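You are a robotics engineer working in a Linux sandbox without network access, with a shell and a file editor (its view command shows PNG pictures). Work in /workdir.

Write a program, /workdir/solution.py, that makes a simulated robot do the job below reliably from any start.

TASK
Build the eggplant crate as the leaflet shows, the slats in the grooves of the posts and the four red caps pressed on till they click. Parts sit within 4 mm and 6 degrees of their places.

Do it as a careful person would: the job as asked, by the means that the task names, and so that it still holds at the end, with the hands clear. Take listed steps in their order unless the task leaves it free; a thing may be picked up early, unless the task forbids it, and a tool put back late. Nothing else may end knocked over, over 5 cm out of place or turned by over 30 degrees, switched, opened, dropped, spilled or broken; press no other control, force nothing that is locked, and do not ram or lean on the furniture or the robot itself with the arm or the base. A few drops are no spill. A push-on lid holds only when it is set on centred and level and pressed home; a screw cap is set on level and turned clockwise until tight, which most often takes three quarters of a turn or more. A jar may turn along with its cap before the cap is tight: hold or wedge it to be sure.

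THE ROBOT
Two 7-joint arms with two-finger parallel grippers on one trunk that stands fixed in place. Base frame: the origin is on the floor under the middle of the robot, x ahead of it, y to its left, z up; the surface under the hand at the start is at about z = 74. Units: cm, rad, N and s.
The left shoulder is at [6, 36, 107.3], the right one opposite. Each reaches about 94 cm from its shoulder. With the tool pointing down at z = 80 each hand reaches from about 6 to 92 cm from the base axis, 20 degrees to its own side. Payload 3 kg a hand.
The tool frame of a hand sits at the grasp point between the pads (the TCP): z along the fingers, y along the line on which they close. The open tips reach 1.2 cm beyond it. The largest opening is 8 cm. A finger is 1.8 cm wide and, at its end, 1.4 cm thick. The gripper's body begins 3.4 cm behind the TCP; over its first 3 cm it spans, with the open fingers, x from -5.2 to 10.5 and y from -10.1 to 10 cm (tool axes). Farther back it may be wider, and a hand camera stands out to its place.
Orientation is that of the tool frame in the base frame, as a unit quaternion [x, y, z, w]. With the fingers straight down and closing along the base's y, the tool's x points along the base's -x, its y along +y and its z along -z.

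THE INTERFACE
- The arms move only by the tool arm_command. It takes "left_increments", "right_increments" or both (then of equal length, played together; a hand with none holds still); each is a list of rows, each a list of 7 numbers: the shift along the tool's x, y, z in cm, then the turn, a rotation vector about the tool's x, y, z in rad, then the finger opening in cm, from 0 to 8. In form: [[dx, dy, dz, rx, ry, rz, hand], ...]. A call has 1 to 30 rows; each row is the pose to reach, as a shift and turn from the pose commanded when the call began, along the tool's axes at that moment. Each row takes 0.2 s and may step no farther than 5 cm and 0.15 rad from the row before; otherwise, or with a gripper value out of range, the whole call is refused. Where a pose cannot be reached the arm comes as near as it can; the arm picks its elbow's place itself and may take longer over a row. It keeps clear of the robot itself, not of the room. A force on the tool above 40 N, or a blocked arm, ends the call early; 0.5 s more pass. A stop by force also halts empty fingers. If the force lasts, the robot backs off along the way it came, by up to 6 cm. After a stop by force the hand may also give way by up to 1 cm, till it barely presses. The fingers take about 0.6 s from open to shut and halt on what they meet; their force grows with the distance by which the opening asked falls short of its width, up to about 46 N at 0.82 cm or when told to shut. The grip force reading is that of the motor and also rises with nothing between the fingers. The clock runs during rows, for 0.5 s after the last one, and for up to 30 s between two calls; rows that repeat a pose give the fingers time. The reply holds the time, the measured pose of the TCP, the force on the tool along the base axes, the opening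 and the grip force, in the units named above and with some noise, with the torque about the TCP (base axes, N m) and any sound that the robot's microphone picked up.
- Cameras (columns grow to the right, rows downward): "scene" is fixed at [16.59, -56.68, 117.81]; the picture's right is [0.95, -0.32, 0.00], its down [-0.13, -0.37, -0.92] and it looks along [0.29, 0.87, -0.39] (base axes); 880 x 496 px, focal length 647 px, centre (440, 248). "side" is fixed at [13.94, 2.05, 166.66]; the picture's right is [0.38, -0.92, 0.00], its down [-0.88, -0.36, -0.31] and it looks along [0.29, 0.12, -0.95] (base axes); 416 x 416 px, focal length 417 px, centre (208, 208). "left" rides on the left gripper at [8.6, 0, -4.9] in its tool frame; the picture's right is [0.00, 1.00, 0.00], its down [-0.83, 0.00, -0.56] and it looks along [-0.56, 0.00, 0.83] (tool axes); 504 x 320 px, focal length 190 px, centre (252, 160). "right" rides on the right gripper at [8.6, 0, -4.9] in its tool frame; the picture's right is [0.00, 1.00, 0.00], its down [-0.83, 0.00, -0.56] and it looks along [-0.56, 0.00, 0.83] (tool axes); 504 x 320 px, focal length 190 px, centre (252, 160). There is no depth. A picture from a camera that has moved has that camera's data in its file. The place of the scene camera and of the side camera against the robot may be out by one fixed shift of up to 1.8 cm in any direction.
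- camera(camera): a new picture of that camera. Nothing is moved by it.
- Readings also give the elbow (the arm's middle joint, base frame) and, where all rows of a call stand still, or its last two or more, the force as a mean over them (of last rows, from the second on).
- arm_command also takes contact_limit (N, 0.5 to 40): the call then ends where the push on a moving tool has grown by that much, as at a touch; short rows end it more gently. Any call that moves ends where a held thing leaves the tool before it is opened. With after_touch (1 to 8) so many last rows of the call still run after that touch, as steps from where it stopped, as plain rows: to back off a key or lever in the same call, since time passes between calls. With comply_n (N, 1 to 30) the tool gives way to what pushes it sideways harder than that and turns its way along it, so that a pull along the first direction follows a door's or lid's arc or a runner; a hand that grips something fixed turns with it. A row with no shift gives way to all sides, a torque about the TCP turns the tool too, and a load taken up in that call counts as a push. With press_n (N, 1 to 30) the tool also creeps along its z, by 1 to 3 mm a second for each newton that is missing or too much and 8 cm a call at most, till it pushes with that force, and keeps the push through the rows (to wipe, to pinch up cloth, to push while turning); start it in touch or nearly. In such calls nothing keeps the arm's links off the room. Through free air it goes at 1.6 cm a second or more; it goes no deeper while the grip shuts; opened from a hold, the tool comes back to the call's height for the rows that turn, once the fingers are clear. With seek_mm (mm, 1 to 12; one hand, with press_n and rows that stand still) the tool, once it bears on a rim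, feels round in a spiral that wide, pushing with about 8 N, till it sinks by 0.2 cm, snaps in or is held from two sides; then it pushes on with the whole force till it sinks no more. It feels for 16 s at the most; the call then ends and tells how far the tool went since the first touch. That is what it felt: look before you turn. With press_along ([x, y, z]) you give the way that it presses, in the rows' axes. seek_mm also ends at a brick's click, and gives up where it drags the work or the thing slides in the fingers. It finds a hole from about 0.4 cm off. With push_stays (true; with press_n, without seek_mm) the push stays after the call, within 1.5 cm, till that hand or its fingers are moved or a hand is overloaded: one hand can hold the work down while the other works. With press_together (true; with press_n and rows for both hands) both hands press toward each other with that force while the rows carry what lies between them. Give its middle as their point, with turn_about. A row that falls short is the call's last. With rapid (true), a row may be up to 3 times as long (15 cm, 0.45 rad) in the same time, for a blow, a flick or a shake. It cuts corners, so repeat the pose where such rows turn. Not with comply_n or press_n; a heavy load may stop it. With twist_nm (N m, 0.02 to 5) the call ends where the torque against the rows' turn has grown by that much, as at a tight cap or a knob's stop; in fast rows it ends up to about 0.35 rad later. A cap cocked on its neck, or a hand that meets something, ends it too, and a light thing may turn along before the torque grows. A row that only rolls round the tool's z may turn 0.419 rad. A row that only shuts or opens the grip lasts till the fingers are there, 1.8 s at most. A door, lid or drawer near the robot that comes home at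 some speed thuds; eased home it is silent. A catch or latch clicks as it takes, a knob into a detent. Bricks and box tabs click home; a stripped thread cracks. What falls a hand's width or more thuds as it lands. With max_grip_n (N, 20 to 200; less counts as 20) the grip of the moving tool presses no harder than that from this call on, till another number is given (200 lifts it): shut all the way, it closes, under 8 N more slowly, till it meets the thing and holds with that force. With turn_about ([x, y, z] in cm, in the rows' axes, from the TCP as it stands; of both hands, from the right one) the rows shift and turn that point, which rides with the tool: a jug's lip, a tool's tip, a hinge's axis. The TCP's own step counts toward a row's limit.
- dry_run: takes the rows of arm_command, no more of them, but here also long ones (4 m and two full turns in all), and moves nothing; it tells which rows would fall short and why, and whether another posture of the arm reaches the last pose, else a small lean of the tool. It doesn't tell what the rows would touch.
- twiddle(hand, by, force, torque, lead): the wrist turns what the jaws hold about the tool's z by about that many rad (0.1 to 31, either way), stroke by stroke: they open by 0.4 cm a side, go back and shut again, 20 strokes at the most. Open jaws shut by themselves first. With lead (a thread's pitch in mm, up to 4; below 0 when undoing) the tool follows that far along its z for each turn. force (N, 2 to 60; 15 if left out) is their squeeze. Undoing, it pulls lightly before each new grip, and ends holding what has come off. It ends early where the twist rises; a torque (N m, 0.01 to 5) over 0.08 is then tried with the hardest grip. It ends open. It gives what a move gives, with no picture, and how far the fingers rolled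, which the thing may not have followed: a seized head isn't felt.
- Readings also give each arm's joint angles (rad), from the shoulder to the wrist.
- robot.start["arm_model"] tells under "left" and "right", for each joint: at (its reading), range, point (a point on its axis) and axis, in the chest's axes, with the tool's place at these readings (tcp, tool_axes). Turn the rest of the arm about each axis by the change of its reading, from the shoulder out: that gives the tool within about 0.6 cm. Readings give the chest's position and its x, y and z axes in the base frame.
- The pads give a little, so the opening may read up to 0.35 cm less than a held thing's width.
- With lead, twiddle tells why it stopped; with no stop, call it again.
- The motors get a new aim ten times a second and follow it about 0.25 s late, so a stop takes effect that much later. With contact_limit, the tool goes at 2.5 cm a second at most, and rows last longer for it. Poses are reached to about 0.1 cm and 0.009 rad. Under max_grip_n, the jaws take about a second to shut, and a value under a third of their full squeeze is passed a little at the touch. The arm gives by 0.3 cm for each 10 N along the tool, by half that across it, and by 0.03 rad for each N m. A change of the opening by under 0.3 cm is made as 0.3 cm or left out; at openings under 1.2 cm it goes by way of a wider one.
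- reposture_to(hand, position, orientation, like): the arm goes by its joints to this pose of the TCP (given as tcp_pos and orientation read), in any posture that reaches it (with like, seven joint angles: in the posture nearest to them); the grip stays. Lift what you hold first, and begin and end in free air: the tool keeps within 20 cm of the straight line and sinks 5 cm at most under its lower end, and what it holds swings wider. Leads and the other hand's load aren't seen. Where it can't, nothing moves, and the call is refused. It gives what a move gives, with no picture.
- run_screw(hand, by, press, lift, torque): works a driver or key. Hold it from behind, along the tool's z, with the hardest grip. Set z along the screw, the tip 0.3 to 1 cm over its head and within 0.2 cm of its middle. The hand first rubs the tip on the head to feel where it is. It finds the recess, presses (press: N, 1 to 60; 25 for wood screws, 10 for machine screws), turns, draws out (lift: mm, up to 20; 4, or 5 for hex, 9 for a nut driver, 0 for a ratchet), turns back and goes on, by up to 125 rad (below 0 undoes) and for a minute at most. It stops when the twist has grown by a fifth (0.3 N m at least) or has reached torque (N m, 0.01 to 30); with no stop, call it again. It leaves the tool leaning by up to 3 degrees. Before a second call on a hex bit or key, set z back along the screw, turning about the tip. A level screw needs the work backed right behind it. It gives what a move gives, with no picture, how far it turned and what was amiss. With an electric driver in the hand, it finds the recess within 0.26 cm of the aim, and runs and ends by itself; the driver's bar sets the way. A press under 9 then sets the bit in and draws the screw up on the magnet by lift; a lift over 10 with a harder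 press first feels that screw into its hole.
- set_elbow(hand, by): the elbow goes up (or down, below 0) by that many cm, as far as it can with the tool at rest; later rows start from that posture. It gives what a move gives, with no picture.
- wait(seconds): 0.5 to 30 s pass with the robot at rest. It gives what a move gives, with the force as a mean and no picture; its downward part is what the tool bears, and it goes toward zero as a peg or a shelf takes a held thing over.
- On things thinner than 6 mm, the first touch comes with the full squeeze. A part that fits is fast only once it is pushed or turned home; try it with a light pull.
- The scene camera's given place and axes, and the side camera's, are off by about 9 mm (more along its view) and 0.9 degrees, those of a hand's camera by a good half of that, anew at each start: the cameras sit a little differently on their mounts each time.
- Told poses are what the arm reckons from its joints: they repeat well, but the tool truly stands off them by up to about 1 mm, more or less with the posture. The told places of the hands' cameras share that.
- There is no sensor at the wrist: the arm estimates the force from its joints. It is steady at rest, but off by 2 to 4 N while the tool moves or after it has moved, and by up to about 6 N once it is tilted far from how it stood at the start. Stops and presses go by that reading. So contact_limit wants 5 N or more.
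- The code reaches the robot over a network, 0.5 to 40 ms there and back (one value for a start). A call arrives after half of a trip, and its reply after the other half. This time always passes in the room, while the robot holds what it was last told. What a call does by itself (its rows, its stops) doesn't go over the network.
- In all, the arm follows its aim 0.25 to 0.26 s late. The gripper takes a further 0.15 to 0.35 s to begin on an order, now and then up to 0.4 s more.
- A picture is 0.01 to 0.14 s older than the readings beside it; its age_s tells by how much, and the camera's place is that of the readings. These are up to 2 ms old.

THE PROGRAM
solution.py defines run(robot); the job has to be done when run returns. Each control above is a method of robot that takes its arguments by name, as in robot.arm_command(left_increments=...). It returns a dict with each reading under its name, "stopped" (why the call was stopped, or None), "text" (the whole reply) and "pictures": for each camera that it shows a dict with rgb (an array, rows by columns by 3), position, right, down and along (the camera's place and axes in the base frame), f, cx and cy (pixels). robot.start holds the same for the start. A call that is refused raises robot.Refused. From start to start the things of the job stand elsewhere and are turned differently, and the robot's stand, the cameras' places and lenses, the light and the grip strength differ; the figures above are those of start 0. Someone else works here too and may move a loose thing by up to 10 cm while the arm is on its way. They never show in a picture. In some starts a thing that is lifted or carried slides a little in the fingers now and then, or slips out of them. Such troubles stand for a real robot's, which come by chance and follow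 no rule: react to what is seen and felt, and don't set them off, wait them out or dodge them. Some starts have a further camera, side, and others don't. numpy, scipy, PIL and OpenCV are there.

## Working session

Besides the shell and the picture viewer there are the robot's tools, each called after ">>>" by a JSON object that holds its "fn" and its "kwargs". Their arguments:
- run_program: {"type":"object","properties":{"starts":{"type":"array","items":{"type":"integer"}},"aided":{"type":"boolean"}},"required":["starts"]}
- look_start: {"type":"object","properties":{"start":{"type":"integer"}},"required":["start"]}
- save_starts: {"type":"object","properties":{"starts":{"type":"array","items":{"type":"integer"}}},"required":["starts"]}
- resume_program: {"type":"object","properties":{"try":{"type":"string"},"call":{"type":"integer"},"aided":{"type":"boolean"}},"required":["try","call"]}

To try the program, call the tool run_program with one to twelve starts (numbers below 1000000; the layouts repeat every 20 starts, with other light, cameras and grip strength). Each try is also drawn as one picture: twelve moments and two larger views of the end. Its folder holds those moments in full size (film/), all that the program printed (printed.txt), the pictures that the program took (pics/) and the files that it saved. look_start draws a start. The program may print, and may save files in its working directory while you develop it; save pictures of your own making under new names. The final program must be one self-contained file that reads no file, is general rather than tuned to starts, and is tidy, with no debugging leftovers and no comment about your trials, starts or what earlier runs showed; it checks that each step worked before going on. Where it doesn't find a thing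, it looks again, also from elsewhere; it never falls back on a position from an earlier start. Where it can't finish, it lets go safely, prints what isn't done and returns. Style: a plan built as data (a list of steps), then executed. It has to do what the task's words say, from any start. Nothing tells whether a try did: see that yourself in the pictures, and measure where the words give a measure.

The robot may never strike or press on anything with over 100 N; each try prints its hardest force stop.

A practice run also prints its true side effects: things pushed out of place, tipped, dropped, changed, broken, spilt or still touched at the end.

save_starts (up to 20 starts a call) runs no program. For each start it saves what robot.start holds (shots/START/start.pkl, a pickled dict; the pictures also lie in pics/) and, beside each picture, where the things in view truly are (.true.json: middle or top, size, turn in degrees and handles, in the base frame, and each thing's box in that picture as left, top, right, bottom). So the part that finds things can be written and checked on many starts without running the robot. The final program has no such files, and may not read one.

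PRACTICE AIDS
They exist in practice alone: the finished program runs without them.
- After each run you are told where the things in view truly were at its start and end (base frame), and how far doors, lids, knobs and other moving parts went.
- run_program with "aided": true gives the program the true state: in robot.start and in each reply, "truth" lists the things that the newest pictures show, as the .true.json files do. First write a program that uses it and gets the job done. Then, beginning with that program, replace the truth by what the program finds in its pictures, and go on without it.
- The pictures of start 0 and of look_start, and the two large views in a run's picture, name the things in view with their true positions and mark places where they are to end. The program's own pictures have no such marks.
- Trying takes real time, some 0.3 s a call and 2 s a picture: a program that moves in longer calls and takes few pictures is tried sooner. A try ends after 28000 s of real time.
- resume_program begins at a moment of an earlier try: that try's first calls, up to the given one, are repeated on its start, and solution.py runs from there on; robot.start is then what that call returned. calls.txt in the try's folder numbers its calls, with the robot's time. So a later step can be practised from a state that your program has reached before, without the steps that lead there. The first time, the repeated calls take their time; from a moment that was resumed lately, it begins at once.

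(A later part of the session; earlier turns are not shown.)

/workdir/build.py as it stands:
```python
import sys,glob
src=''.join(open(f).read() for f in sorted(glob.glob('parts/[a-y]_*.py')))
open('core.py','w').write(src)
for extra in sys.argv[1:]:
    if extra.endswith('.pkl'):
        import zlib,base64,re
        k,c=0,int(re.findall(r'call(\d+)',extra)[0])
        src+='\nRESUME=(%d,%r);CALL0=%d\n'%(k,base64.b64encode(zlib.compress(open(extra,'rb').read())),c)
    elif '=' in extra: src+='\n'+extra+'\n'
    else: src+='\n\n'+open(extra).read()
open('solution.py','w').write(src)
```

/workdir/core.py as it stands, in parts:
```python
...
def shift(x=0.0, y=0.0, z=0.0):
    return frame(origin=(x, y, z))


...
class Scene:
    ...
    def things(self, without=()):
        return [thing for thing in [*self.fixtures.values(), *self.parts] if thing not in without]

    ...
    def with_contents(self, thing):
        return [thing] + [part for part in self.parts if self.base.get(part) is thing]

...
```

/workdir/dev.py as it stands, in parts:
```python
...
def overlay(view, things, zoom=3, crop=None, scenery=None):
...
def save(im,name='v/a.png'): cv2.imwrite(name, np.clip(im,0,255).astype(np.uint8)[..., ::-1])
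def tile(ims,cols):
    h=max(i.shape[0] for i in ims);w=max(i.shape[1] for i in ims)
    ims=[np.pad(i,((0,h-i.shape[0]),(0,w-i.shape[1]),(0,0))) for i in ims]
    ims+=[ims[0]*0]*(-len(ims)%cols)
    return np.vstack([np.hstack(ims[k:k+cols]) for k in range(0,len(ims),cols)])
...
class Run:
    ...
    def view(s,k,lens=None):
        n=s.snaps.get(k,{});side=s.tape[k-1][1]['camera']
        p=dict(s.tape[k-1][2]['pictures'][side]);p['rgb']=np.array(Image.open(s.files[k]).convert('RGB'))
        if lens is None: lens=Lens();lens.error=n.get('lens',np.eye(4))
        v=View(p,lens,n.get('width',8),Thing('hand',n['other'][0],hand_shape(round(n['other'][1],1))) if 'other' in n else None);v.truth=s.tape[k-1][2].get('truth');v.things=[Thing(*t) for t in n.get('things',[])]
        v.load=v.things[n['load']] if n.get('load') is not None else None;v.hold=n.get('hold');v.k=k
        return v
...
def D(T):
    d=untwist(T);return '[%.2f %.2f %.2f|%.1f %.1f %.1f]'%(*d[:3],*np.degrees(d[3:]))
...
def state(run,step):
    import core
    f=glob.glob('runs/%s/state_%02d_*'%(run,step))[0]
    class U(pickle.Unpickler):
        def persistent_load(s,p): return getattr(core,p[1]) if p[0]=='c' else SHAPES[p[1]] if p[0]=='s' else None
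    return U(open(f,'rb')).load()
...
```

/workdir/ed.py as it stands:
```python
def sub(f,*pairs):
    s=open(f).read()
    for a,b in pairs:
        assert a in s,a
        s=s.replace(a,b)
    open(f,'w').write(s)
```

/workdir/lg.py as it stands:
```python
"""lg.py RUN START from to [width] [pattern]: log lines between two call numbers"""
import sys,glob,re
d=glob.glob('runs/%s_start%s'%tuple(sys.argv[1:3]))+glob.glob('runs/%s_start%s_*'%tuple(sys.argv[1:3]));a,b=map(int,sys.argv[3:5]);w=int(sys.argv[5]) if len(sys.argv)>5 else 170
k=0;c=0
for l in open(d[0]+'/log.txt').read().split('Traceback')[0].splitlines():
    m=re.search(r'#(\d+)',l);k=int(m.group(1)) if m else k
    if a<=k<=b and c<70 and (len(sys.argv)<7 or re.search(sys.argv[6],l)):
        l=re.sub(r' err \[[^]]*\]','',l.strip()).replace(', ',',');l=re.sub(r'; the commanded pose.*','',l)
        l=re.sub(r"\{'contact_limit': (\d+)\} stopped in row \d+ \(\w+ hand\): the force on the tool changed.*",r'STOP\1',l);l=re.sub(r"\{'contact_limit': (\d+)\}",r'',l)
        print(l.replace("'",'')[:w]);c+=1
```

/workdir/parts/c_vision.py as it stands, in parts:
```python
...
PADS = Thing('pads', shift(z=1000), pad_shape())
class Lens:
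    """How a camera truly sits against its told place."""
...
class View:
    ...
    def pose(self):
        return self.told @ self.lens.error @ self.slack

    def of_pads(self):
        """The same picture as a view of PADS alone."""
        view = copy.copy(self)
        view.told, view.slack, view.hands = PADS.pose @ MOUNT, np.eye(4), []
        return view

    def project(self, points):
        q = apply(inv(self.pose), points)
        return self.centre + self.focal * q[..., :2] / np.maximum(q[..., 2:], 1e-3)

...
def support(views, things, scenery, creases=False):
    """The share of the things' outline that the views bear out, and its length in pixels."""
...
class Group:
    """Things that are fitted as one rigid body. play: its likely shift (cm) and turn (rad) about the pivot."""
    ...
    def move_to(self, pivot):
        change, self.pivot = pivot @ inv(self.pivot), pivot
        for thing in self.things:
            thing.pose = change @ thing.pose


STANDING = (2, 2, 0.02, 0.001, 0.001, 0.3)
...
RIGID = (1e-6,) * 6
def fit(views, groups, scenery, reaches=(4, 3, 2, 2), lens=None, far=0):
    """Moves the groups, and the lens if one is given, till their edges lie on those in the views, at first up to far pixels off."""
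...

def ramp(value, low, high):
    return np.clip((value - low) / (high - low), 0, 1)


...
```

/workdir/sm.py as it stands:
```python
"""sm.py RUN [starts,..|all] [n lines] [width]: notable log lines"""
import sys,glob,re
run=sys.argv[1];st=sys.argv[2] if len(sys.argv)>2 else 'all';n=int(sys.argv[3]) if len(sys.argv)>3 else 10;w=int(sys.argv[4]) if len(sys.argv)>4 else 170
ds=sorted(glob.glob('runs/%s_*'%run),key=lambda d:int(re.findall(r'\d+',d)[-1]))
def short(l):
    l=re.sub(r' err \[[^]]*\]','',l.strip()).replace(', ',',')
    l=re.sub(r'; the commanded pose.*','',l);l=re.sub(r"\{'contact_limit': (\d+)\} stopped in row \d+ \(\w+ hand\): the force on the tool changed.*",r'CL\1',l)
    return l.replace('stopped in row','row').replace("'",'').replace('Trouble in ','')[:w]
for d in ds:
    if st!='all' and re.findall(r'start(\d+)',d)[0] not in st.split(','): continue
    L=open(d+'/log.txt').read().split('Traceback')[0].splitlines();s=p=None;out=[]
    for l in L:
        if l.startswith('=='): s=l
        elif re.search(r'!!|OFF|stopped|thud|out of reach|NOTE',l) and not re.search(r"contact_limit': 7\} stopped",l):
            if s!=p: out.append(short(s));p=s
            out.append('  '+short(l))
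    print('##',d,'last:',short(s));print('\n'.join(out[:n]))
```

```bash
cd /workdir && python lg.py 018 18 129 182 200 '^ +#|choose|truth|best long|==|!!' | cut -c1-210 | head -50
```

```text
== fit_part (long slat,-1,0) #129 t 307
choose 3.9 (long slat,-1,0) w0.7   long slat (59.82 47.26 74.82|-5.9 -0.3 -0.5) at [60,47,78,-6,1,15] put [72,18,79,-93,15,-1] open 1.9 1.5s
#130 r (41.99 -42.01 105.92|50.0 -10.1 0.1) w 8.0 F [1.07,-0.58,-0.46] ey -43
#132 l (59.87 47.28 83.29|-6.2 14.6 -0.7) w 1.9 F [0.74,0.59,-0.05] ey 40
best long slat (59.86 47.27 74.89|-5.8 -0.3 -0.5) d [0.01 0.01 0.01|-0.0 -0.1 0.0] 0.91
#134 l (59.83 47.34 78.36|-6.0 14.7 -0.2) w 1.9 F [0.51,0.62,0.3] ey 40 
#135 l (59.82 47.33 78.36|-6.0 14.7 -0.2) w 0.7 F [0.46,0.63,0.32] ey 40
#136 l (59.81 47.37 80.86|-6.0 14.7 -0.2) w 0.7 F [1.64,0.19,-0.04] ey 40
#138 l (72.15 18.46 90.22|-93.2 15.0 -0.0) w 0.7 F [-1.41,1.02,-1.23] ey 31
#140 r (62.50 1.97 99.47|59.8 -34.9 0.4) w 8.0 F [-0.54,-2.12,-0.24] ey -24
truth #141 LOAD d[-0.08,-0.03,0.05] tilt 0/0.1
best long slat (72.14 18.44 86.70|-93.1 1.1 0.0) d [-0.07 0.00 -0.06|0.0 1.1 0.0] 0.82
#143 l (72.19 18.54 89.39|-93.6 13.8 0.1) w 0.7 F [-0.39,0.52,0.44] ey 31
#144 l (72.25 18.48 85.29|-93.2 13.4 0.2) w 0.7 F [0.9,2.0,3.6] ey 31 STOP7
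#145 l (72.06 18.47 90.23|-92.7 14.5 0.3) w 0.7 F [-0.06,0.38,1.45] ey 31
#147 l (72.04 18.42 90.21|-93.2 14.5 0.2) w 0.7 F [0.29,0.76,2.43] ey 31
truth #148 LOAD d[-0.62,0.0,-0.18] tilt 23/0.7
best long slat (72.05 18.37 86.64|-93.3 0.7 0.3) d [-0.00 0.00 -0.04|-0.0 0.2 -0.1] 0.38
best long slat (71.97 16.94 86.91|-93.3 -22.9 0.3) d [-0.54 0.00 -0.02|0.0 8.6 0.0] 0.94
best long slat (71.97 16.95 86.90|-93.3 -23.0 0.4) d [1.43 0.01 0.28|0.0 -23.7 0.2] 0.87
#150 l (72.16 18.49 89.71|-93.2 29.9 -0.1) w 0.7 F [1.6,-0.1,-0.1] ey 35  left hand out of reach,approached as far as the arm can: row 3 (row 3: the arm would meet the other arm; short by 0.2 cm and 0
#151 l (72.15 18.48 89.71|-93.2 29.9 -0.1) w 0.7 F [1.7,0.0,-0.1] ey 35  left hand out of reach,approached as far as the arm can: row 1 (row 1: the arm would meet the other arm; short by 0.3 cm and 0.
#152 l (72.15 18.48 89.71|-93.2 29.9 -0.1) w 0.7 F [1.7,0.0,-0.1] ey 35  left hand out of reach,approached as far as the arm can: row 1 (row 1: the arm would meet the other arm; short by 0.4 cm and 0.
#154 l (72.11 18.42 91.78|-93.2 29.9 -0.1) w 0.7 F [0.23,0.33,-0.49] ey 35
!! Trouble in fit_part the left elbow cannot swing round
== recover #155 t 354
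#156 l (72.17 18.44 94.77|-93.3 29.9 -0.3) w 0.7 F [1.26,-0.42,-0.39] ey 32
#157 r (41.94 -41.89 106.10|49.8 -9.8 0.5) w 8.0 F [-0.53,-0.19,0.25] ey -44
#160 l (39.55 46.43 79.12|-90.2 36.9 -0.2) w 0.7 F [1.55,0.91,0.02] ey 40
#163 r (41.96 -41.88 106.10|49.8 -9.8 0.5) w 8.0 F [-0.13,-2.37,-0.58] ey -44
#166 r (23.38 19.94 93.32|30.4 -26.1 -2.9) w 8.0 F [-0.2,-0.8,-0.8] ey -22  right hand out of reach,approached as far as the arm can: row 21 (row 21: the arm would meet the other arm; short by 2.7 cm 
truth #167 LOAD d[-0.1,-0.04,-0.03] tilt 1/0.5
best long slat (39.55 46.38 75.50|-89.9 -0.8 -0.1) d [-0.00 0.01 -0.03|-0.0 -0.3 -0.0] 0.95
#169 l (39.60 46.52 78.42|-89.9 38.2 0.2) w 0.7 F [1.15,0.83,0.73] ey 41
#170 l (39.43 46.47 77.71|-90.5 37.7 -0.1) w 0.7 F [0.99,0.71,0.85] ey 41 
#171 l (39.43 46.47 77.71|-90.5 37.7 -0.1) w 1.9 F [0.95,0.73,1.03] ey 41
#172 l (39.43 46.48 83.66|-90.5 37.7 -0.1) w 1.9 F [2.66,-0.64,-2.33] ey 38  heard: thud,thud
== take_stock #172 t 388
#173 l (39.37 46.49 89.62|-90.5 37.7 -0.1) w 1.9 F [0.8,0.14,-0.48] ey 34
#174 r (42.33 -41.93 106.15|50.3 -9.9 -0.2) w 8.0 F [-1.48,-0.39,0.3] ey -51
#176 l (39.37 46.48 90.84|-90.4 37.6 0.0) w 8.0 F [1.8,0.54,-0.64] ey 33
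#179 l (37.29 44.73 93.37|0.2 10.0 0.1) w 8.0 F [-0.9,1.88,0.35] ey 30
truth #180 OFF long slat [43.9,43.8,0.3] d[4.4,-2.7,-75.9] tilt 90
#182 l (42.45 39.10 93.61|65.3 19.7 0.3) w 8.0 F [0.88,2.43,1.36] ey 33
```

View /workdir/runs/018_start18/film.png

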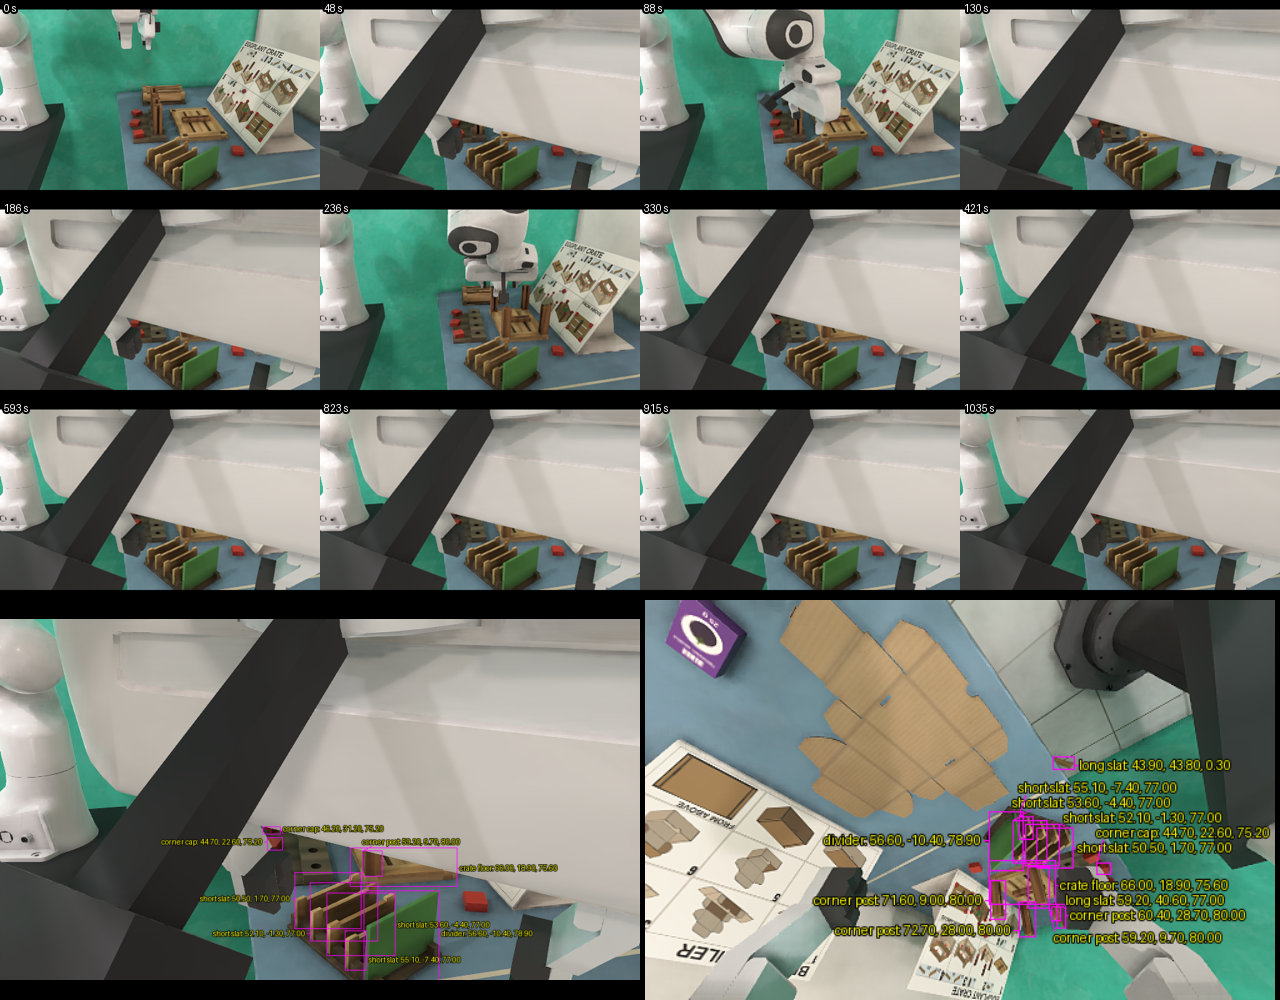

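```bash
cd /workdir && python lg.py 018 18 141 149 150 'fit' | head -12;  python sm.py 018 45,46,50,51 22 190
```

```text
fit #142 floor 5 v1 (65.97 18.82 74.05|86.8 0.0 -0.1) d [-0.04 0.02 0.00|-0.0 0.0 -0.1] sup 0.84 2222
fit #142 floor 5 v1 (65.97 18.82 74.05|86.8 0.0 -0.1) d [0.00 0.00 -0.00|-0.0 -0.0 0.0] sup 0.93 1448 lens [-0.01 0.48 -0.19|-0.2 -0.2 0.1]
fit #142 post 1 v2 (71.62 8.98 75.87|86.0 -0.0 -0.1) d [0.00 -0.02 -0.00|0.0 0.0 -1.1] sup 0.95 265
fit #142 post 1 v2 (72.70 27.94 75.86|176.1 0.1 -0.1) d [-0.01 -0.02 0.00|0.1 -0.0 0.2] sup 0.91 404
fit #149 floor 5 v1 (65.95 18.79 74.06|86.8 0.0 -0.1) d [-0.03 0.02 0.01|-0.0 0.0 0.0] sup 0.86 2257
fit #149 floor 5 v1 (65.95 18.79 74.06|86.8 0.0 -0.1) d [0.00 0.00 -0.00|-0.0 -0.0 0.0] sup 0.92 1457 lens [-0.02 0.47 -0.23|-0.2 -0.2 0.1]
fit #149 post 1 v2 (71.62 8.96 75.87|85.5 0.0 -0.1) d [0.00 -0.01 -0.00|0.0 -0.0 -0.5] sup 0.95 265
fit #149 post 1 v2 (72.68 27.95 75.87|177.0 0.1 0.1) d [-0.00 -0.03 0.00|0.1 0.0 0.9] sup 0.88 435
## runs/018_start45 last: == clear_hands #802 t 1474
== fit_part (post,-1,-1) #45 t 164
  NOTE   choose 3.9 table w3.1   cap (31.46 14.06 74.34|14.1 -10.1 -2.0) at [31,14,76,-158,9,-29] put [35,-12,76,-150,10,-17] open 4.4 11.1s
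== take_stock #61 t 202
  NOTE stock: missing [] astray []
== slide divider  #296 t 604
  truth #328 OFF short slat [52.2,29.4,84.5] d[-0.2,0.0,2.1] tilt 33
  !! fit_part the short slat does not sit right
== take_stock #329 t 677
  NOTE stock: missing [] astray [(short slat,[52.1,29.3,84.5],147)]
== fit_part (short slat,-1,1) #361 t 732
  NOTE   choose 2.1 (short slat,-1,1) w0.7   short slat (53.32 29.38 86.38|-178.0 -32.6 180.0) at [50,29,86,2,-1,40] put [50,29,82,2,0,7] open 2.0 2.1s
== fit_part (cap,-1,1) #453 t 969
  !! fit_part the cap does not go in
== take_stock #501 t 1058
  NOTE stock: missing [] astray []
== take_stock #525 t 1083
  NOTE stock: missing [] astray []
== fit_part (cap,-1,1) #544 t 1103
  !! fit_part the cap does not go in
== take_stock #587 t 1186
  NOTE stock: missing [] astray []
== take_stock #611 t 1209
## runs/018_start46 last: == clear_hands #154 t 485
== survey #0 t 0
  truth #34 OFF crate floor [53.4,14.6,75.6] d[-0.2,-0.5,0.1] tilt 0; OFF short slat [48.3,-4.7,77.0] d[-0.1,-0.5,0.1] tilt 0; OFF short slat [49.7,-7.7,77.0] d[-0.2,-0.4,0.0] tilt 0; OFF shor
== fit_part (post,-1,-1) #42 t 221
  truth #53 OFF corner post [38.0,23.9,80.1] d[-0.5,0.1,0.1] tilt 0; LOAD d[0.31,0.03,-0.14] tilt 0/0.2
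  !! fit_part the post does not go in
== recover #71 t 272
  !! recover the post rack is not where it was
== recover #83 t 301
  truth #90 OFF corner post [37.9,18.5,80.1] d[-0.5,-0.2,0.1] tilt 0; LOAD d[0.05,0.11,-0.12] tilt 0/0.2
  !! recover the post rack is not where it was
== recover #91 t 325
  !! recover the post rack is not where it was
== recover #99 t 348
  !! recover the post rack is not where it was
== recover #107 t 371
  !! recover the post rack is not where it was
== recover #115 t 392
  !! recover the post rack is not where it was
== recover #123 t 414
  !! recover the post rack is not where it was
== recover #133 t 439
  !! recover the post rack is not where it was
## runs/018_start50 last: == clear_hands #654 t 1305
== fit_part (cap,1,1) #400 t 935
  !! fit_part the cap did not click
== recover #426 t 997
  #445 l (34.43 -12.67 77.44|-120.0 -45.4 -0.2) w 3.04 F [-2.2,0.3,-0.2] ey 27  row 4 (left hand): the force on the tool passed its limit at 40 N (the readings are from after the stop)
== take_stock #448 t 1035
  truth #453 OFF corner cap [35.8,-10.5,74.8] d[0.8,1.5,0.0] tilt 180
  NOTE stock: missing [] astray [(cap,[35.8,-10.6,74.8],177)]
== take_stock #487 t 1082
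  NOTE stock: missing [] astray [(cap,[35.8,-10.6,74.8],178)]
== fit_part (cap,1,1) #526 t 1124
  NOTE   choose 14.4 table w3.1   cap (35.73 -10.58 75.60|-91.6 1.1 -177.8) at [36,-11,76,178,1,30] put [34,-12,76,180,0,-58] open 4.4 7.4s
== take_stock #542 t 1159
  NOTE stock: missing [] astray [(cap,[35.0,-11.9,75.5],89)]
  NOTE   choose 4.7 table w3.1   cap (34.20 -11.93 75.53|13.1 89.4 9.5) at [36,-12,76,-176,-3,40] put [34,-12,75,180,0,-49] open 4.4 1.5s
== take_stock #604 t 1230
  NOTE stock: missing [] astray []
## runs/018_start51 last: == clear_hands #535 t 1137
== fit_part (long slat,1,0) #143 t 354
  !! fit_part the long slat slipped out of the fingers
== take_stock #156 t 369
  truth #160 OFF long slat [67.6,35.6,75.5] d[0.5,-6.2,-1.5] tilt 125
  NOTE stock: missing [] astray [(long slat,[67.6,35.6,75.5],55)]
== fit_part (long slat,1,0) #187 t 417
  NOTE choose: none [(long slat,(68.30 33.93 74.25|-156.9 0.1 55.1))]
== fit_part (short slat,-1,0) #205 t 471
  NOTE choose: none [(long slat,(68.30 33.93 74.25|-156.9 0.1 55.1))]
== fit_part (short slat,1,0) #228 t 537
  NOTE choose: none [(long slat,(68.30 33.93 74.25|-156.9 0.1 55.1))]
== fit_part (long slat,-1,1) #248 t 602
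  NOTE choose: none [(long slat,(68.30 33.93 74.25|-156.9 0.1 55.1))]
== fit_part (long slat,1,1) #267 t 664
  NOTE choose: none [(long slat,(68.30 33.93 74.25|-156.9 0.1 55.1))]
== unbuild long slat #267 t 672
  !! fit_part no long slat can be brought to its place
== take_stock #267 t 677
  NOTE stock: missing [] astray [(long slat,[67.6,35.6,75.5],55)]
== fit_part (long slat,1,1) #303 t 733
  NOTE choose: none [(long slat,(68.31 33.93 74.25|-157.0 0.1 55.0))]
== unbuild long slat #303 t 741
```

```bash
cd /workdir && python lg.py 018 46 0 56 170 'fit #(34|4|5)|best (long rack|short rack|post rack)|truth' | awk '!/rack [0-9] v11/' | grep -v "^fit #34 \(post\|long\|short\|div\|cap\)" | cut -c1-330 | head -30; cat > t33.py <<'E'
from dev import *
r=Run('018_start46');print(r.calls[:14])
ims=[];last=r.view(r.calls[11]);L=r.view(34).lens
for k in r.calls[2:8]:
    w=r.view(k,L);ims.append(overlay(w,[t for t in last.things if t.kind in('floor',)],2,scenery=last.things)[:,150:850])
save(tile([cv2.resize(i,None,fx=0.7,fy=0.7,interpolation=cv2.INTER_AREA) for i in ims],3))
E
python t33.py
```

```text
best long rack (50.29 40.17 73.97|-7.9 -0.0 0.0) d [0.60 1.28 -0.03|0.0 -0.0 1.1] 0.83
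best short rack (51.37 -10.37 73.97|25.4 0.0 -0.0) d [-0.06 -0.94 -0.03|-0.0 0.0 -1.6] 0.79
best post rack (37.75 15.98 73.98|-2.5 -0.1 -0.1) d [0.25 -0.01 -0.02|-0.1 -0.1 0.5] 0.62
best post rack (37.75 15.98 73.97|-2.5 -0.1 -0.1) d [0.01 0.00 -0.02|-0.0 -0.0 -0.0] 0.62
truth #34 OFF crate floor [53.4,14.6,75.6] d[-0.2,-0.5,0.1] tilt 0; OFF short slat [48.3,-4.7,77.0] d[-0.1,-0.5,0.1] tilt 0; OFF short slat [49.7,-7.7,77.0] d[-0.2,-0.4,0
fit #40 short rack 6 v3 (51.37 -10.37 73.97|25.4 0.0 -0.0) d [-0.00 -0.00 0.00|0.0 -0.0 0.0] sup 0.78 4716 lens [0.19 0.21 0.33|0.6 -0.1 0.5]
fit #40 floor 1 v3 (53.61 15.07 73.94|96.3 0.0 -0.1) d [0.00 -0.00 -0.00|0.0 0.0 0.0] sup 0.81 1465 lens [0.19 0.21 0.33|0.6 -0.1 0.5]
fit #45 post rack 5 v1 (38.07 15.63 73.97|-2.6 -0.1 -0.1) d [0.33 -0.34 -0.01|0.0 -0.0 -0.1] sup 0.70 986
truth #53 OFF corner post [38.0,23.9,80.1] d[-0.5,0.1,0.1] tilt 0; LOAD d[0.31,0.03,-0.14] tilt 0/0.2
fit #54 floor 1 v1 (53.23 14.06 73.94|96.2 0.0 -0.0) d [-0.96 0.50 -0.00|0.0 0.0 -0.0] sup 0.80 880
fit #54 floor 1 v1 (53.23 14.06 73.94|96.2 0.0 -0.0) d [-0.00 -0.00 0.00|0.0 -0.0 0.0] sup 0.80 502 lens [0.22 -0.04 0.27|0.2 -0.0 0.1]
[3, 5, 8, 11, 14, 17, 20, 23, 26, 29, 34, 37, 40, 45]
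```

View /workdir/v/a.png

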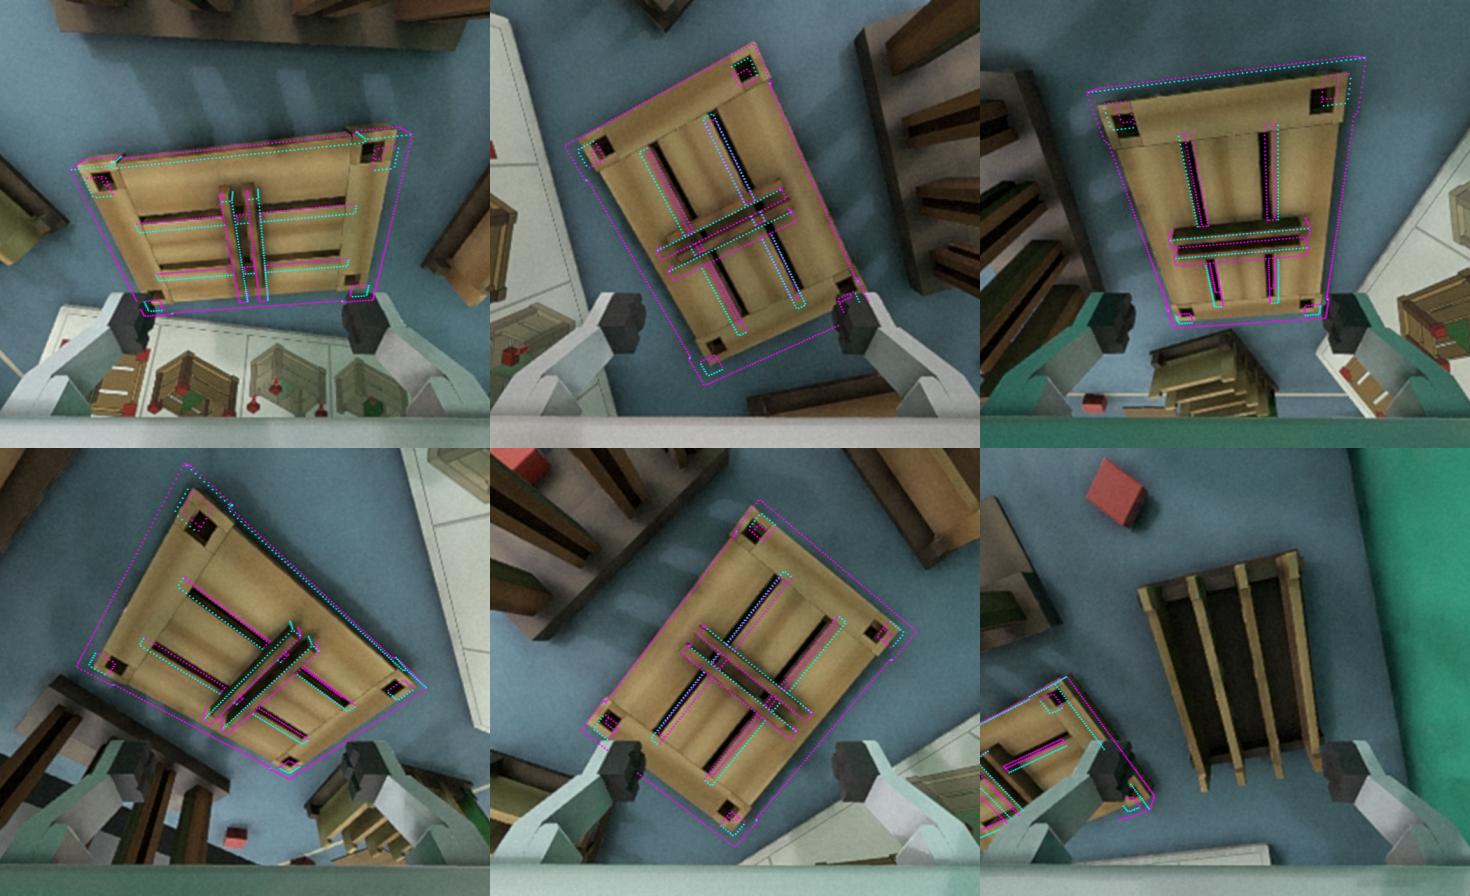

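```bash
cd /workdir && python lg.py 018 46 0 30 170 'fit #29 (floor|pads)' | head; cat > t34.py <<'E'
from dev import *
import sys,re
def calib(d,method):
    r=Run(d);lens=Lens();left=[k for k in r.calls if r.tape[k-1][1]['camera']=='left'];first_right=[k for k in r.calls if k not in left][0]
    ks=[k for k in left if k<first_right];views=[r.view(k,lens) for k in ks];things=r.view(ks[2]).things;floor=things[0]
    tr=views[0].truth;tr=tr['things'] if isinstance(tr,dict) else tr;c=[t for t in tr if t['name']=='crate floor'][0]['centre']
    p0=floor.pose.copy();t=time.time();method(views,floor,things,lens)
    print(d,len(views),'start',(p0[:2,3]-c[:2]).round(1),'err',(floor.pose[:2,3]-c[:2]).round(2),D(lens.error),'sup %.2f'%support(views,[floor],things,True)[0],'pads %.2f'%support([v.of_pads() for v in views],[PADS],[])[0],'%.1fs'%(time.time()-t),flush=True)
def old(views,floor,things,lens):
    fit(views, [Group([floor], STANDING)], things, (6, 5, 4, 3), lens, 20)
    fit(views + [view.of_pads() for view in views], [Group([floor], STANDING), Group([PADS], RIGID)], things, (5, 4, 3, 2, 2), lens)
if __name__=='__main__':
  for d in sorted(glob.glob('runs/01[578]_*')): calib(d[5:],old)
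E
python t34.py 2>&1 | tail -30
```

```text
fit #29 floor 1 v10 (53.67 15.26 73.97|96.4 -0.0 -0.0) d [0.16 -0.94 -0.03|-0.0 -0.0 0.4] sup 0.72 10918 lens [0.68 0.46 -1.24|-0.5 -0.3 0.2]
fit #29 floor 1 v20 (53.61 15.07 73.94|96.3 0.0 -0.1) d [-0.18 0.08 -0.03|-0.0 0.0 -0.1] sup 0.77 10888 lens [0.55 0.34 -1.23|-0.6 -0.4 0.3]
fit #29 pads 1 v20 (-0.00 -0.00 1000.00|-0.0 -0.0 0.0) d [-0.00 -0.00 -0.00|0.0 -0.0 -0.0] sup 0.40 1426 lens [0.55 0.34 -1.23|-0.6 -0.4 0.3]
015_start0 10 start [ 0.2 -0.6] err [-0.03  0.06] [-0.02 -0.39 1.21|0.1 0.6 0.4] sup 0.90 pads 0.87 2.0s
015_start12 10 start [-0.2  0.8] err [-0.03  0.08] [-0.62 0.19 0.50|0.1 -0.1 0.6] sup 0.90 pads 0.84 2.1s
015_start14 10 start [ 0.4 -1.1] err [-0.08 -0.02] [0.50 -0.65 -0.10|-0.2 0.7 0.5] sup 0.90 pads 0.90 2.1s
015_start15 10 start [0.  0.4] err [ 0.01 -0.07] [-0.23 0.01 0.80|-0.1 -0.1 -0.2] sup 0.90 pads 0.89 2.0s
015_start16 10 start [0.2 0.1] err [-0.07  0.06] [-0.27 -0.15 -0.36|0.1 0.2 -0.2] sup 0.88 pads 0.89 2.2s
015_start7 10 start [-0.2 -0.1] err [-0.03 -0.06] [0.26 -0.00 0.50|-0.3 -0.4 0.4] sup 0.89 pads 0.89 2.0s
017_start0 10 start [ 0.2 -0.6] err [-0.03  0.06] [-0.02 -0.39 1.21|0.1 0.6 0.4] sup 0.90 pads 0.85 2.2s
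017_start14 10 start [ 0.4 -1.1] err [-0.09 -0.03] [0.50 -0.64 -0.10|-0.2 0.7 0.5] sup 0.90 pads 0.90 2.2s
017_start7 10 start [-0.2 -0.1] err [-0.03 -0.05] [0.26 -0.01 0.50|-0.3 -0.4 0.5] sup 0.89 pads 0.88 1.6s
018_start14 10 start [ 0.4 -1.1] err [-0.09 -0.02] [0.50 -0.65 -0.11|-0.2 0.7 0.5] sup 0.89 pads 0.90 1.9s
018_start17 10 start [-0.1  0. ] err [-0.01 -0.04] [0.34 -0.19 0.25|-0.5 -0.4 -0.3] sup 0.90 pads 0.90 2.1s
018_start18 10 start [0.5 0.4] err [0.03 0.01] [-0.29 -0.26 0.88|0.1 -0.2 -0.2] sup 0.88 pads 0.88 1.8s
018_start19 10 start [0.5 0.5] err [-0.08  0.02] [-0.25 -0.48 0.38|0.2 -0.4 0.3] sup 0.91 pads 0.89 2.2s
018_start41 10 start [-0.1  0.1] err [-0.09 -0.09] [-0.11 0.23 -0.48|0.3 -0.1 -0.6] sup 0.91 pads 0.85 2.2s
018_start45 10 start [-0.4  0.5] err [-0.12 -0.1 ] [-0.38 0.28 1.09|0.2 -0.2 0.2] sup 0.90 pads 0.84 2.2s
018_start46 10 start [-0.6  0.4] err [0.21 0.47] [0.55 0.34 -1.23|-0.6 -0.4 0.3] sup 0.80 pads 0.40 2.4s
018_start48 10 start [-0.3  0. ] err [-0.1  -0.09] [0.30 -0.16 -0.53|-0.2 -0.5 -0.3] sup 0.89 pads 0.89 2.3s
018_start49 10 start [-0.8 -0.1] err [0.08 0.05] [-0.06 0.08 -1.05|-0.7 0.1 -0.3] sup 0.85 pads 0.70 2.2s
018_start50 10 start [-0.5 -0.2] err [-0.06 -0.07] [-0.30 0.13 0.51|-0.2 0.4 -0.5] sup 0.92 pads 0.86 2.0s
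018_start51 10 start [0.  0.1] err [-0.05 -0.1 ] [-0.34 0.18 0.31|0.2 0.2 -0.1] sup 0.90 pads 0.88 2.1s
018_start7 10 start [-0.2 -0.1] err [-0.03 -0.05] [0.25 -0.00 0.50|-0.3 -0.4 0.4] sup 0.89 pads 0.88 2.0s
```

```bash
cd /workdir && cat >> parts/c_vision.py <<'E'
E
python - <<'E'
from ed import sub
sub('parts/c_vision.py',("""def ramp(value, low, high):
""","""def calibrate(views, groups, scenery):
    \"\"\"Finds how the views' camera sits on its mount, from the groups and from the hand's own pads. Gives how well these then agree.\"\"\"
    lens, pad_views, tried = views[0].lens, [view.of_pads() for view in views[:4]], []
    for depth in (0, -1, 1, -2, 2):
        lens.error = shift(z=depth)
        for group in groups:
            group.move_to(group.origin)
        fit(views, groups, scenery, (6, 5, 4, 3), lens, 20)
        fit(views + pad_views, groups + [Group([PADS], RIGID)], scenery, (5, 4, 3, 3, 2, 2), lens)
        merit = support(views, groups[0].things, scenery, creases=True)[0] + 0.3 * support(pad_views, [PADS], [])[0]
        tried.append((merit, lens.error, [group.pivot for group in groups]))
    merit, lens.error, pivots = max(tried, key=lambda result: result[0])
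    for group, pivot in zip(groups, pivots):
        group.move_to(pivot)
    fit(views + [view.of_pads() for view in views], groups + [Group([PADS], RIGID)], scenery, (3, 2, 2, 2), lens)
    return merit / 1.3


def ramp(value, low, high):
"""))
E
python build.py hooks.py; cat > t35.py <<'E'
from t34 import *
def new(views,floor,things,lens): print('%.2f'%calibrate(views,[Group([floor],STANDING)],things),end=' ')
for d in sorted(glob.glob('runs/018_*')): calib(d[5:],new)
for d in sorted(glob.glob('runs/018_*')):
    r=Run(d[5:]);j=state(d[5:],1);lens=Lens();ks=[k for k in r.calls if r.tape[k-1][1]['camera']=='right'][:3];views=[r.view(k,lens) for k in ks]
    groups = [Group(j.with_contents(j.fixtures[kind]), RIGID) for kind in ('short rack', 'floor')]
    m=calibrate(views,groups,j.things());late=[r.snaps[k]['lens'] for k in r.calls if r.snaps[k]['side']=='right'][-1]
    print(d,'%.2f'%m,D(lens.error),D(j.right.lens.error),D(late))
E
python t35.py 2>&1 | tail -30
```

```text
0.90 018_start14 10 start [ 0.4 -1.1] err [-0.09 -0.02] [0.50 -0.65 -0.10|-0.2 0.7 0.5] sup 0.89 pads 0.89 11.8s
0.90 018_start17 10 start [-0.1  0. ] err [-0.02 -0.04] [0.35 -0.18 0.25|-0.5 -0.4 -0.3] sup 0.90 pads 0.90 12.2s
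0.89 018_start18 10 start [0.5 0.4] err [0.02 0.01] [-0.29 -0.26 0.88|0.1 -0.2 -0.2] sup 0.88 pads 0.88 12.1s
0.91 018_start19 10 start [0.5 0.5] err [-0.08  0.02] [-0.25 -0.48 0.38|0.2 -0.4 0.3] sup 0.91 pads 0.88 12.8s
0.90 018_start41 10 start [-0.1  0.1] err [-0.09 -0.09] [-0.11 0.23 -0.48|0.3 -0.1 -0.6] sup 0.91 pads 0.85 10.8s
0.89 018_start45 10 start [-0.4  0.5] err [-0.12 -0.1 ] [-0.38 0.28 1.09|0.2 -0.2 0.2] sup 0.90 pads 0.84 10.8s
0.89 018_start46 10 start [-0.6  0.4] err [-0.07  0.03] [0.06 0.29 -1.32|-0.4 -0.4 0.3] sup 0.91 pads 0.83 10.9s
0.89 018_start48 10 start [-0.3  0. ] err [-0.1  -0.09] [0.31 -0.16 -0.53|-0.2 -0.5 -0.3] sup 0.89 pads 0.88 12.0s
0.91 018_start49 10 start [-0.8 -0.1] err [ 0.01 -0.04] [-0.13 0.02 -1.18|-0.7 0.1 -0.3] sup 0.92 pads 0.86 11.8s
0.90 018_start50 10 start [-0.5 -0.2] err [-0.06 -0.07] [-0.30 0.13 0.51|-0.2 0.4 -0.5] sup 0.92 pads 0.85 10.2s
0.89 018_start51 10 start [0.  0.1] err [-0.05 -0.1 ] [-0.34 0.18 0.31|0.2 0.2 -0.1] sup 0.90 pads 0.88 9.3s
0.89 018_start7 10 start [-0.2 -0.1] err [-0.03 -0.05] [0.25 0.00 0.51|-0.3 -0.4 0.4] sup 0.89 pads 0.89 8.7s
runs/018_start14 0.86 [0.15 0.42 -0.05|0.4 0.2 0.5] [0.12 0.44 -0.09|0.5 0.2 0.4] [0.16 0.45 -0.08|0.5 0.2 0.3]
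runs/018_start17 0.83 [-0.15 0.02 0.57|0.1 0.4 -0.4] [-0.17 0.14 0.50|0.3 0.4 -0.4] [-0.07 0.07 0.60|-0.0 0.2 -0.5]
runs/018_start18 0.87 [-0.00 0.47 -0.16|-0.0 -0.3 0.1] [-0.01 0.55 -0.19|0.1 -0.3 0.1] [-0.02 0.47 -0.23|-0.2 -0.2 0.1]
runs/018_start19 0.86 [0.16 -0.04 0.43|-0.5 0.2 0.4] [0.18 -0.05 0.39|-0.5 0.2 0.4] [0.34 0.14 0.12|-0.3 -0.0 -0.1]
runs/018_start41 0.81 [0.02 -0.14 0.96|0.1 0.1 0.2] [-0.02 -0.11 0.90|0.2 0.1 0.2] [0.00 0.00 0.00|0.0 0.0 0.0]
runs/018_start45 0.88 [0.07 0.13 0.72|-0.3 0.2 -0.1] [0.09 0.15 0.65|-0.3 0.2 -0.1] [-0.03 0.14 0.46|-0.3 0.2 -0.2]
runs/018_start46 0.67 [0.09 0.28 0.31|0.7 0.3 0.2] [0.19 0.21 0.33|0.6 -0.1 0.5] [0.21 -0.06 0.17|0.2 0.0 0.0]
runs/018_start48 0.84 [0.12 0.18 -0.82|0.0 0.1 0.5] [0.15 0.18 -0.87|0.0 0.1 0.5] [0.02 0.00 -0.06|-0.1 0.0 0.1]
runs/018_start49 0.83 [-0.30 0.25 0.67|0.2 -0.3 0.1] [-0.33 0.25 0.67|0.1 -0.3 0.1] [-0.40 0.21 0.49|0.1 -0.2 -0.1]
runs/018_start50 0.89 [0.02 0.36 1.02|0.1 0.6 0.2] [0.03 0.37 0.99|0.1 0.6 0.2] [0.04 -0.04 0.13|-0.3 -0.0 0.4]
runs/018_start51 0.85 [0.17 0.60 0.23|0.1 0.4 -0.1] [0.15 0.64 0.17|0.2 0.4 -0.1] [0.15 0.57 0.11|-0.1 0.4 -0.1]
runs/018_start7 0.85 [-0.17 0.28 -0.32|-0.2 -0.1 0.5] [-0.19 0.27 -0.36|-0.2 -0.1 0.5] [-0.14 0.47 -0.37|0.0 0.1 0.2]
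```

```bash
cd /workdir && cat > t33.py <<'E'
from dev import *
r=Run('018_start18');ims=[]
for k in (141,142,148,149):
    w=r.view(k,r.view(149 if k in(142,149) else 148).lens);T=r.view(148).things
    c=w.project(np.array([72.2,18.5,86]))
    ims.append(overlay(w,[t for t in T if t.kind=='post'],3,scenery=T,crop=(c[0]-130,max(c[1]-120,0),c[0]+130,max(c[1]-120,0)+190)))
save(tile(ims,2))
E
python t33.py
```

```text
(no output)
```

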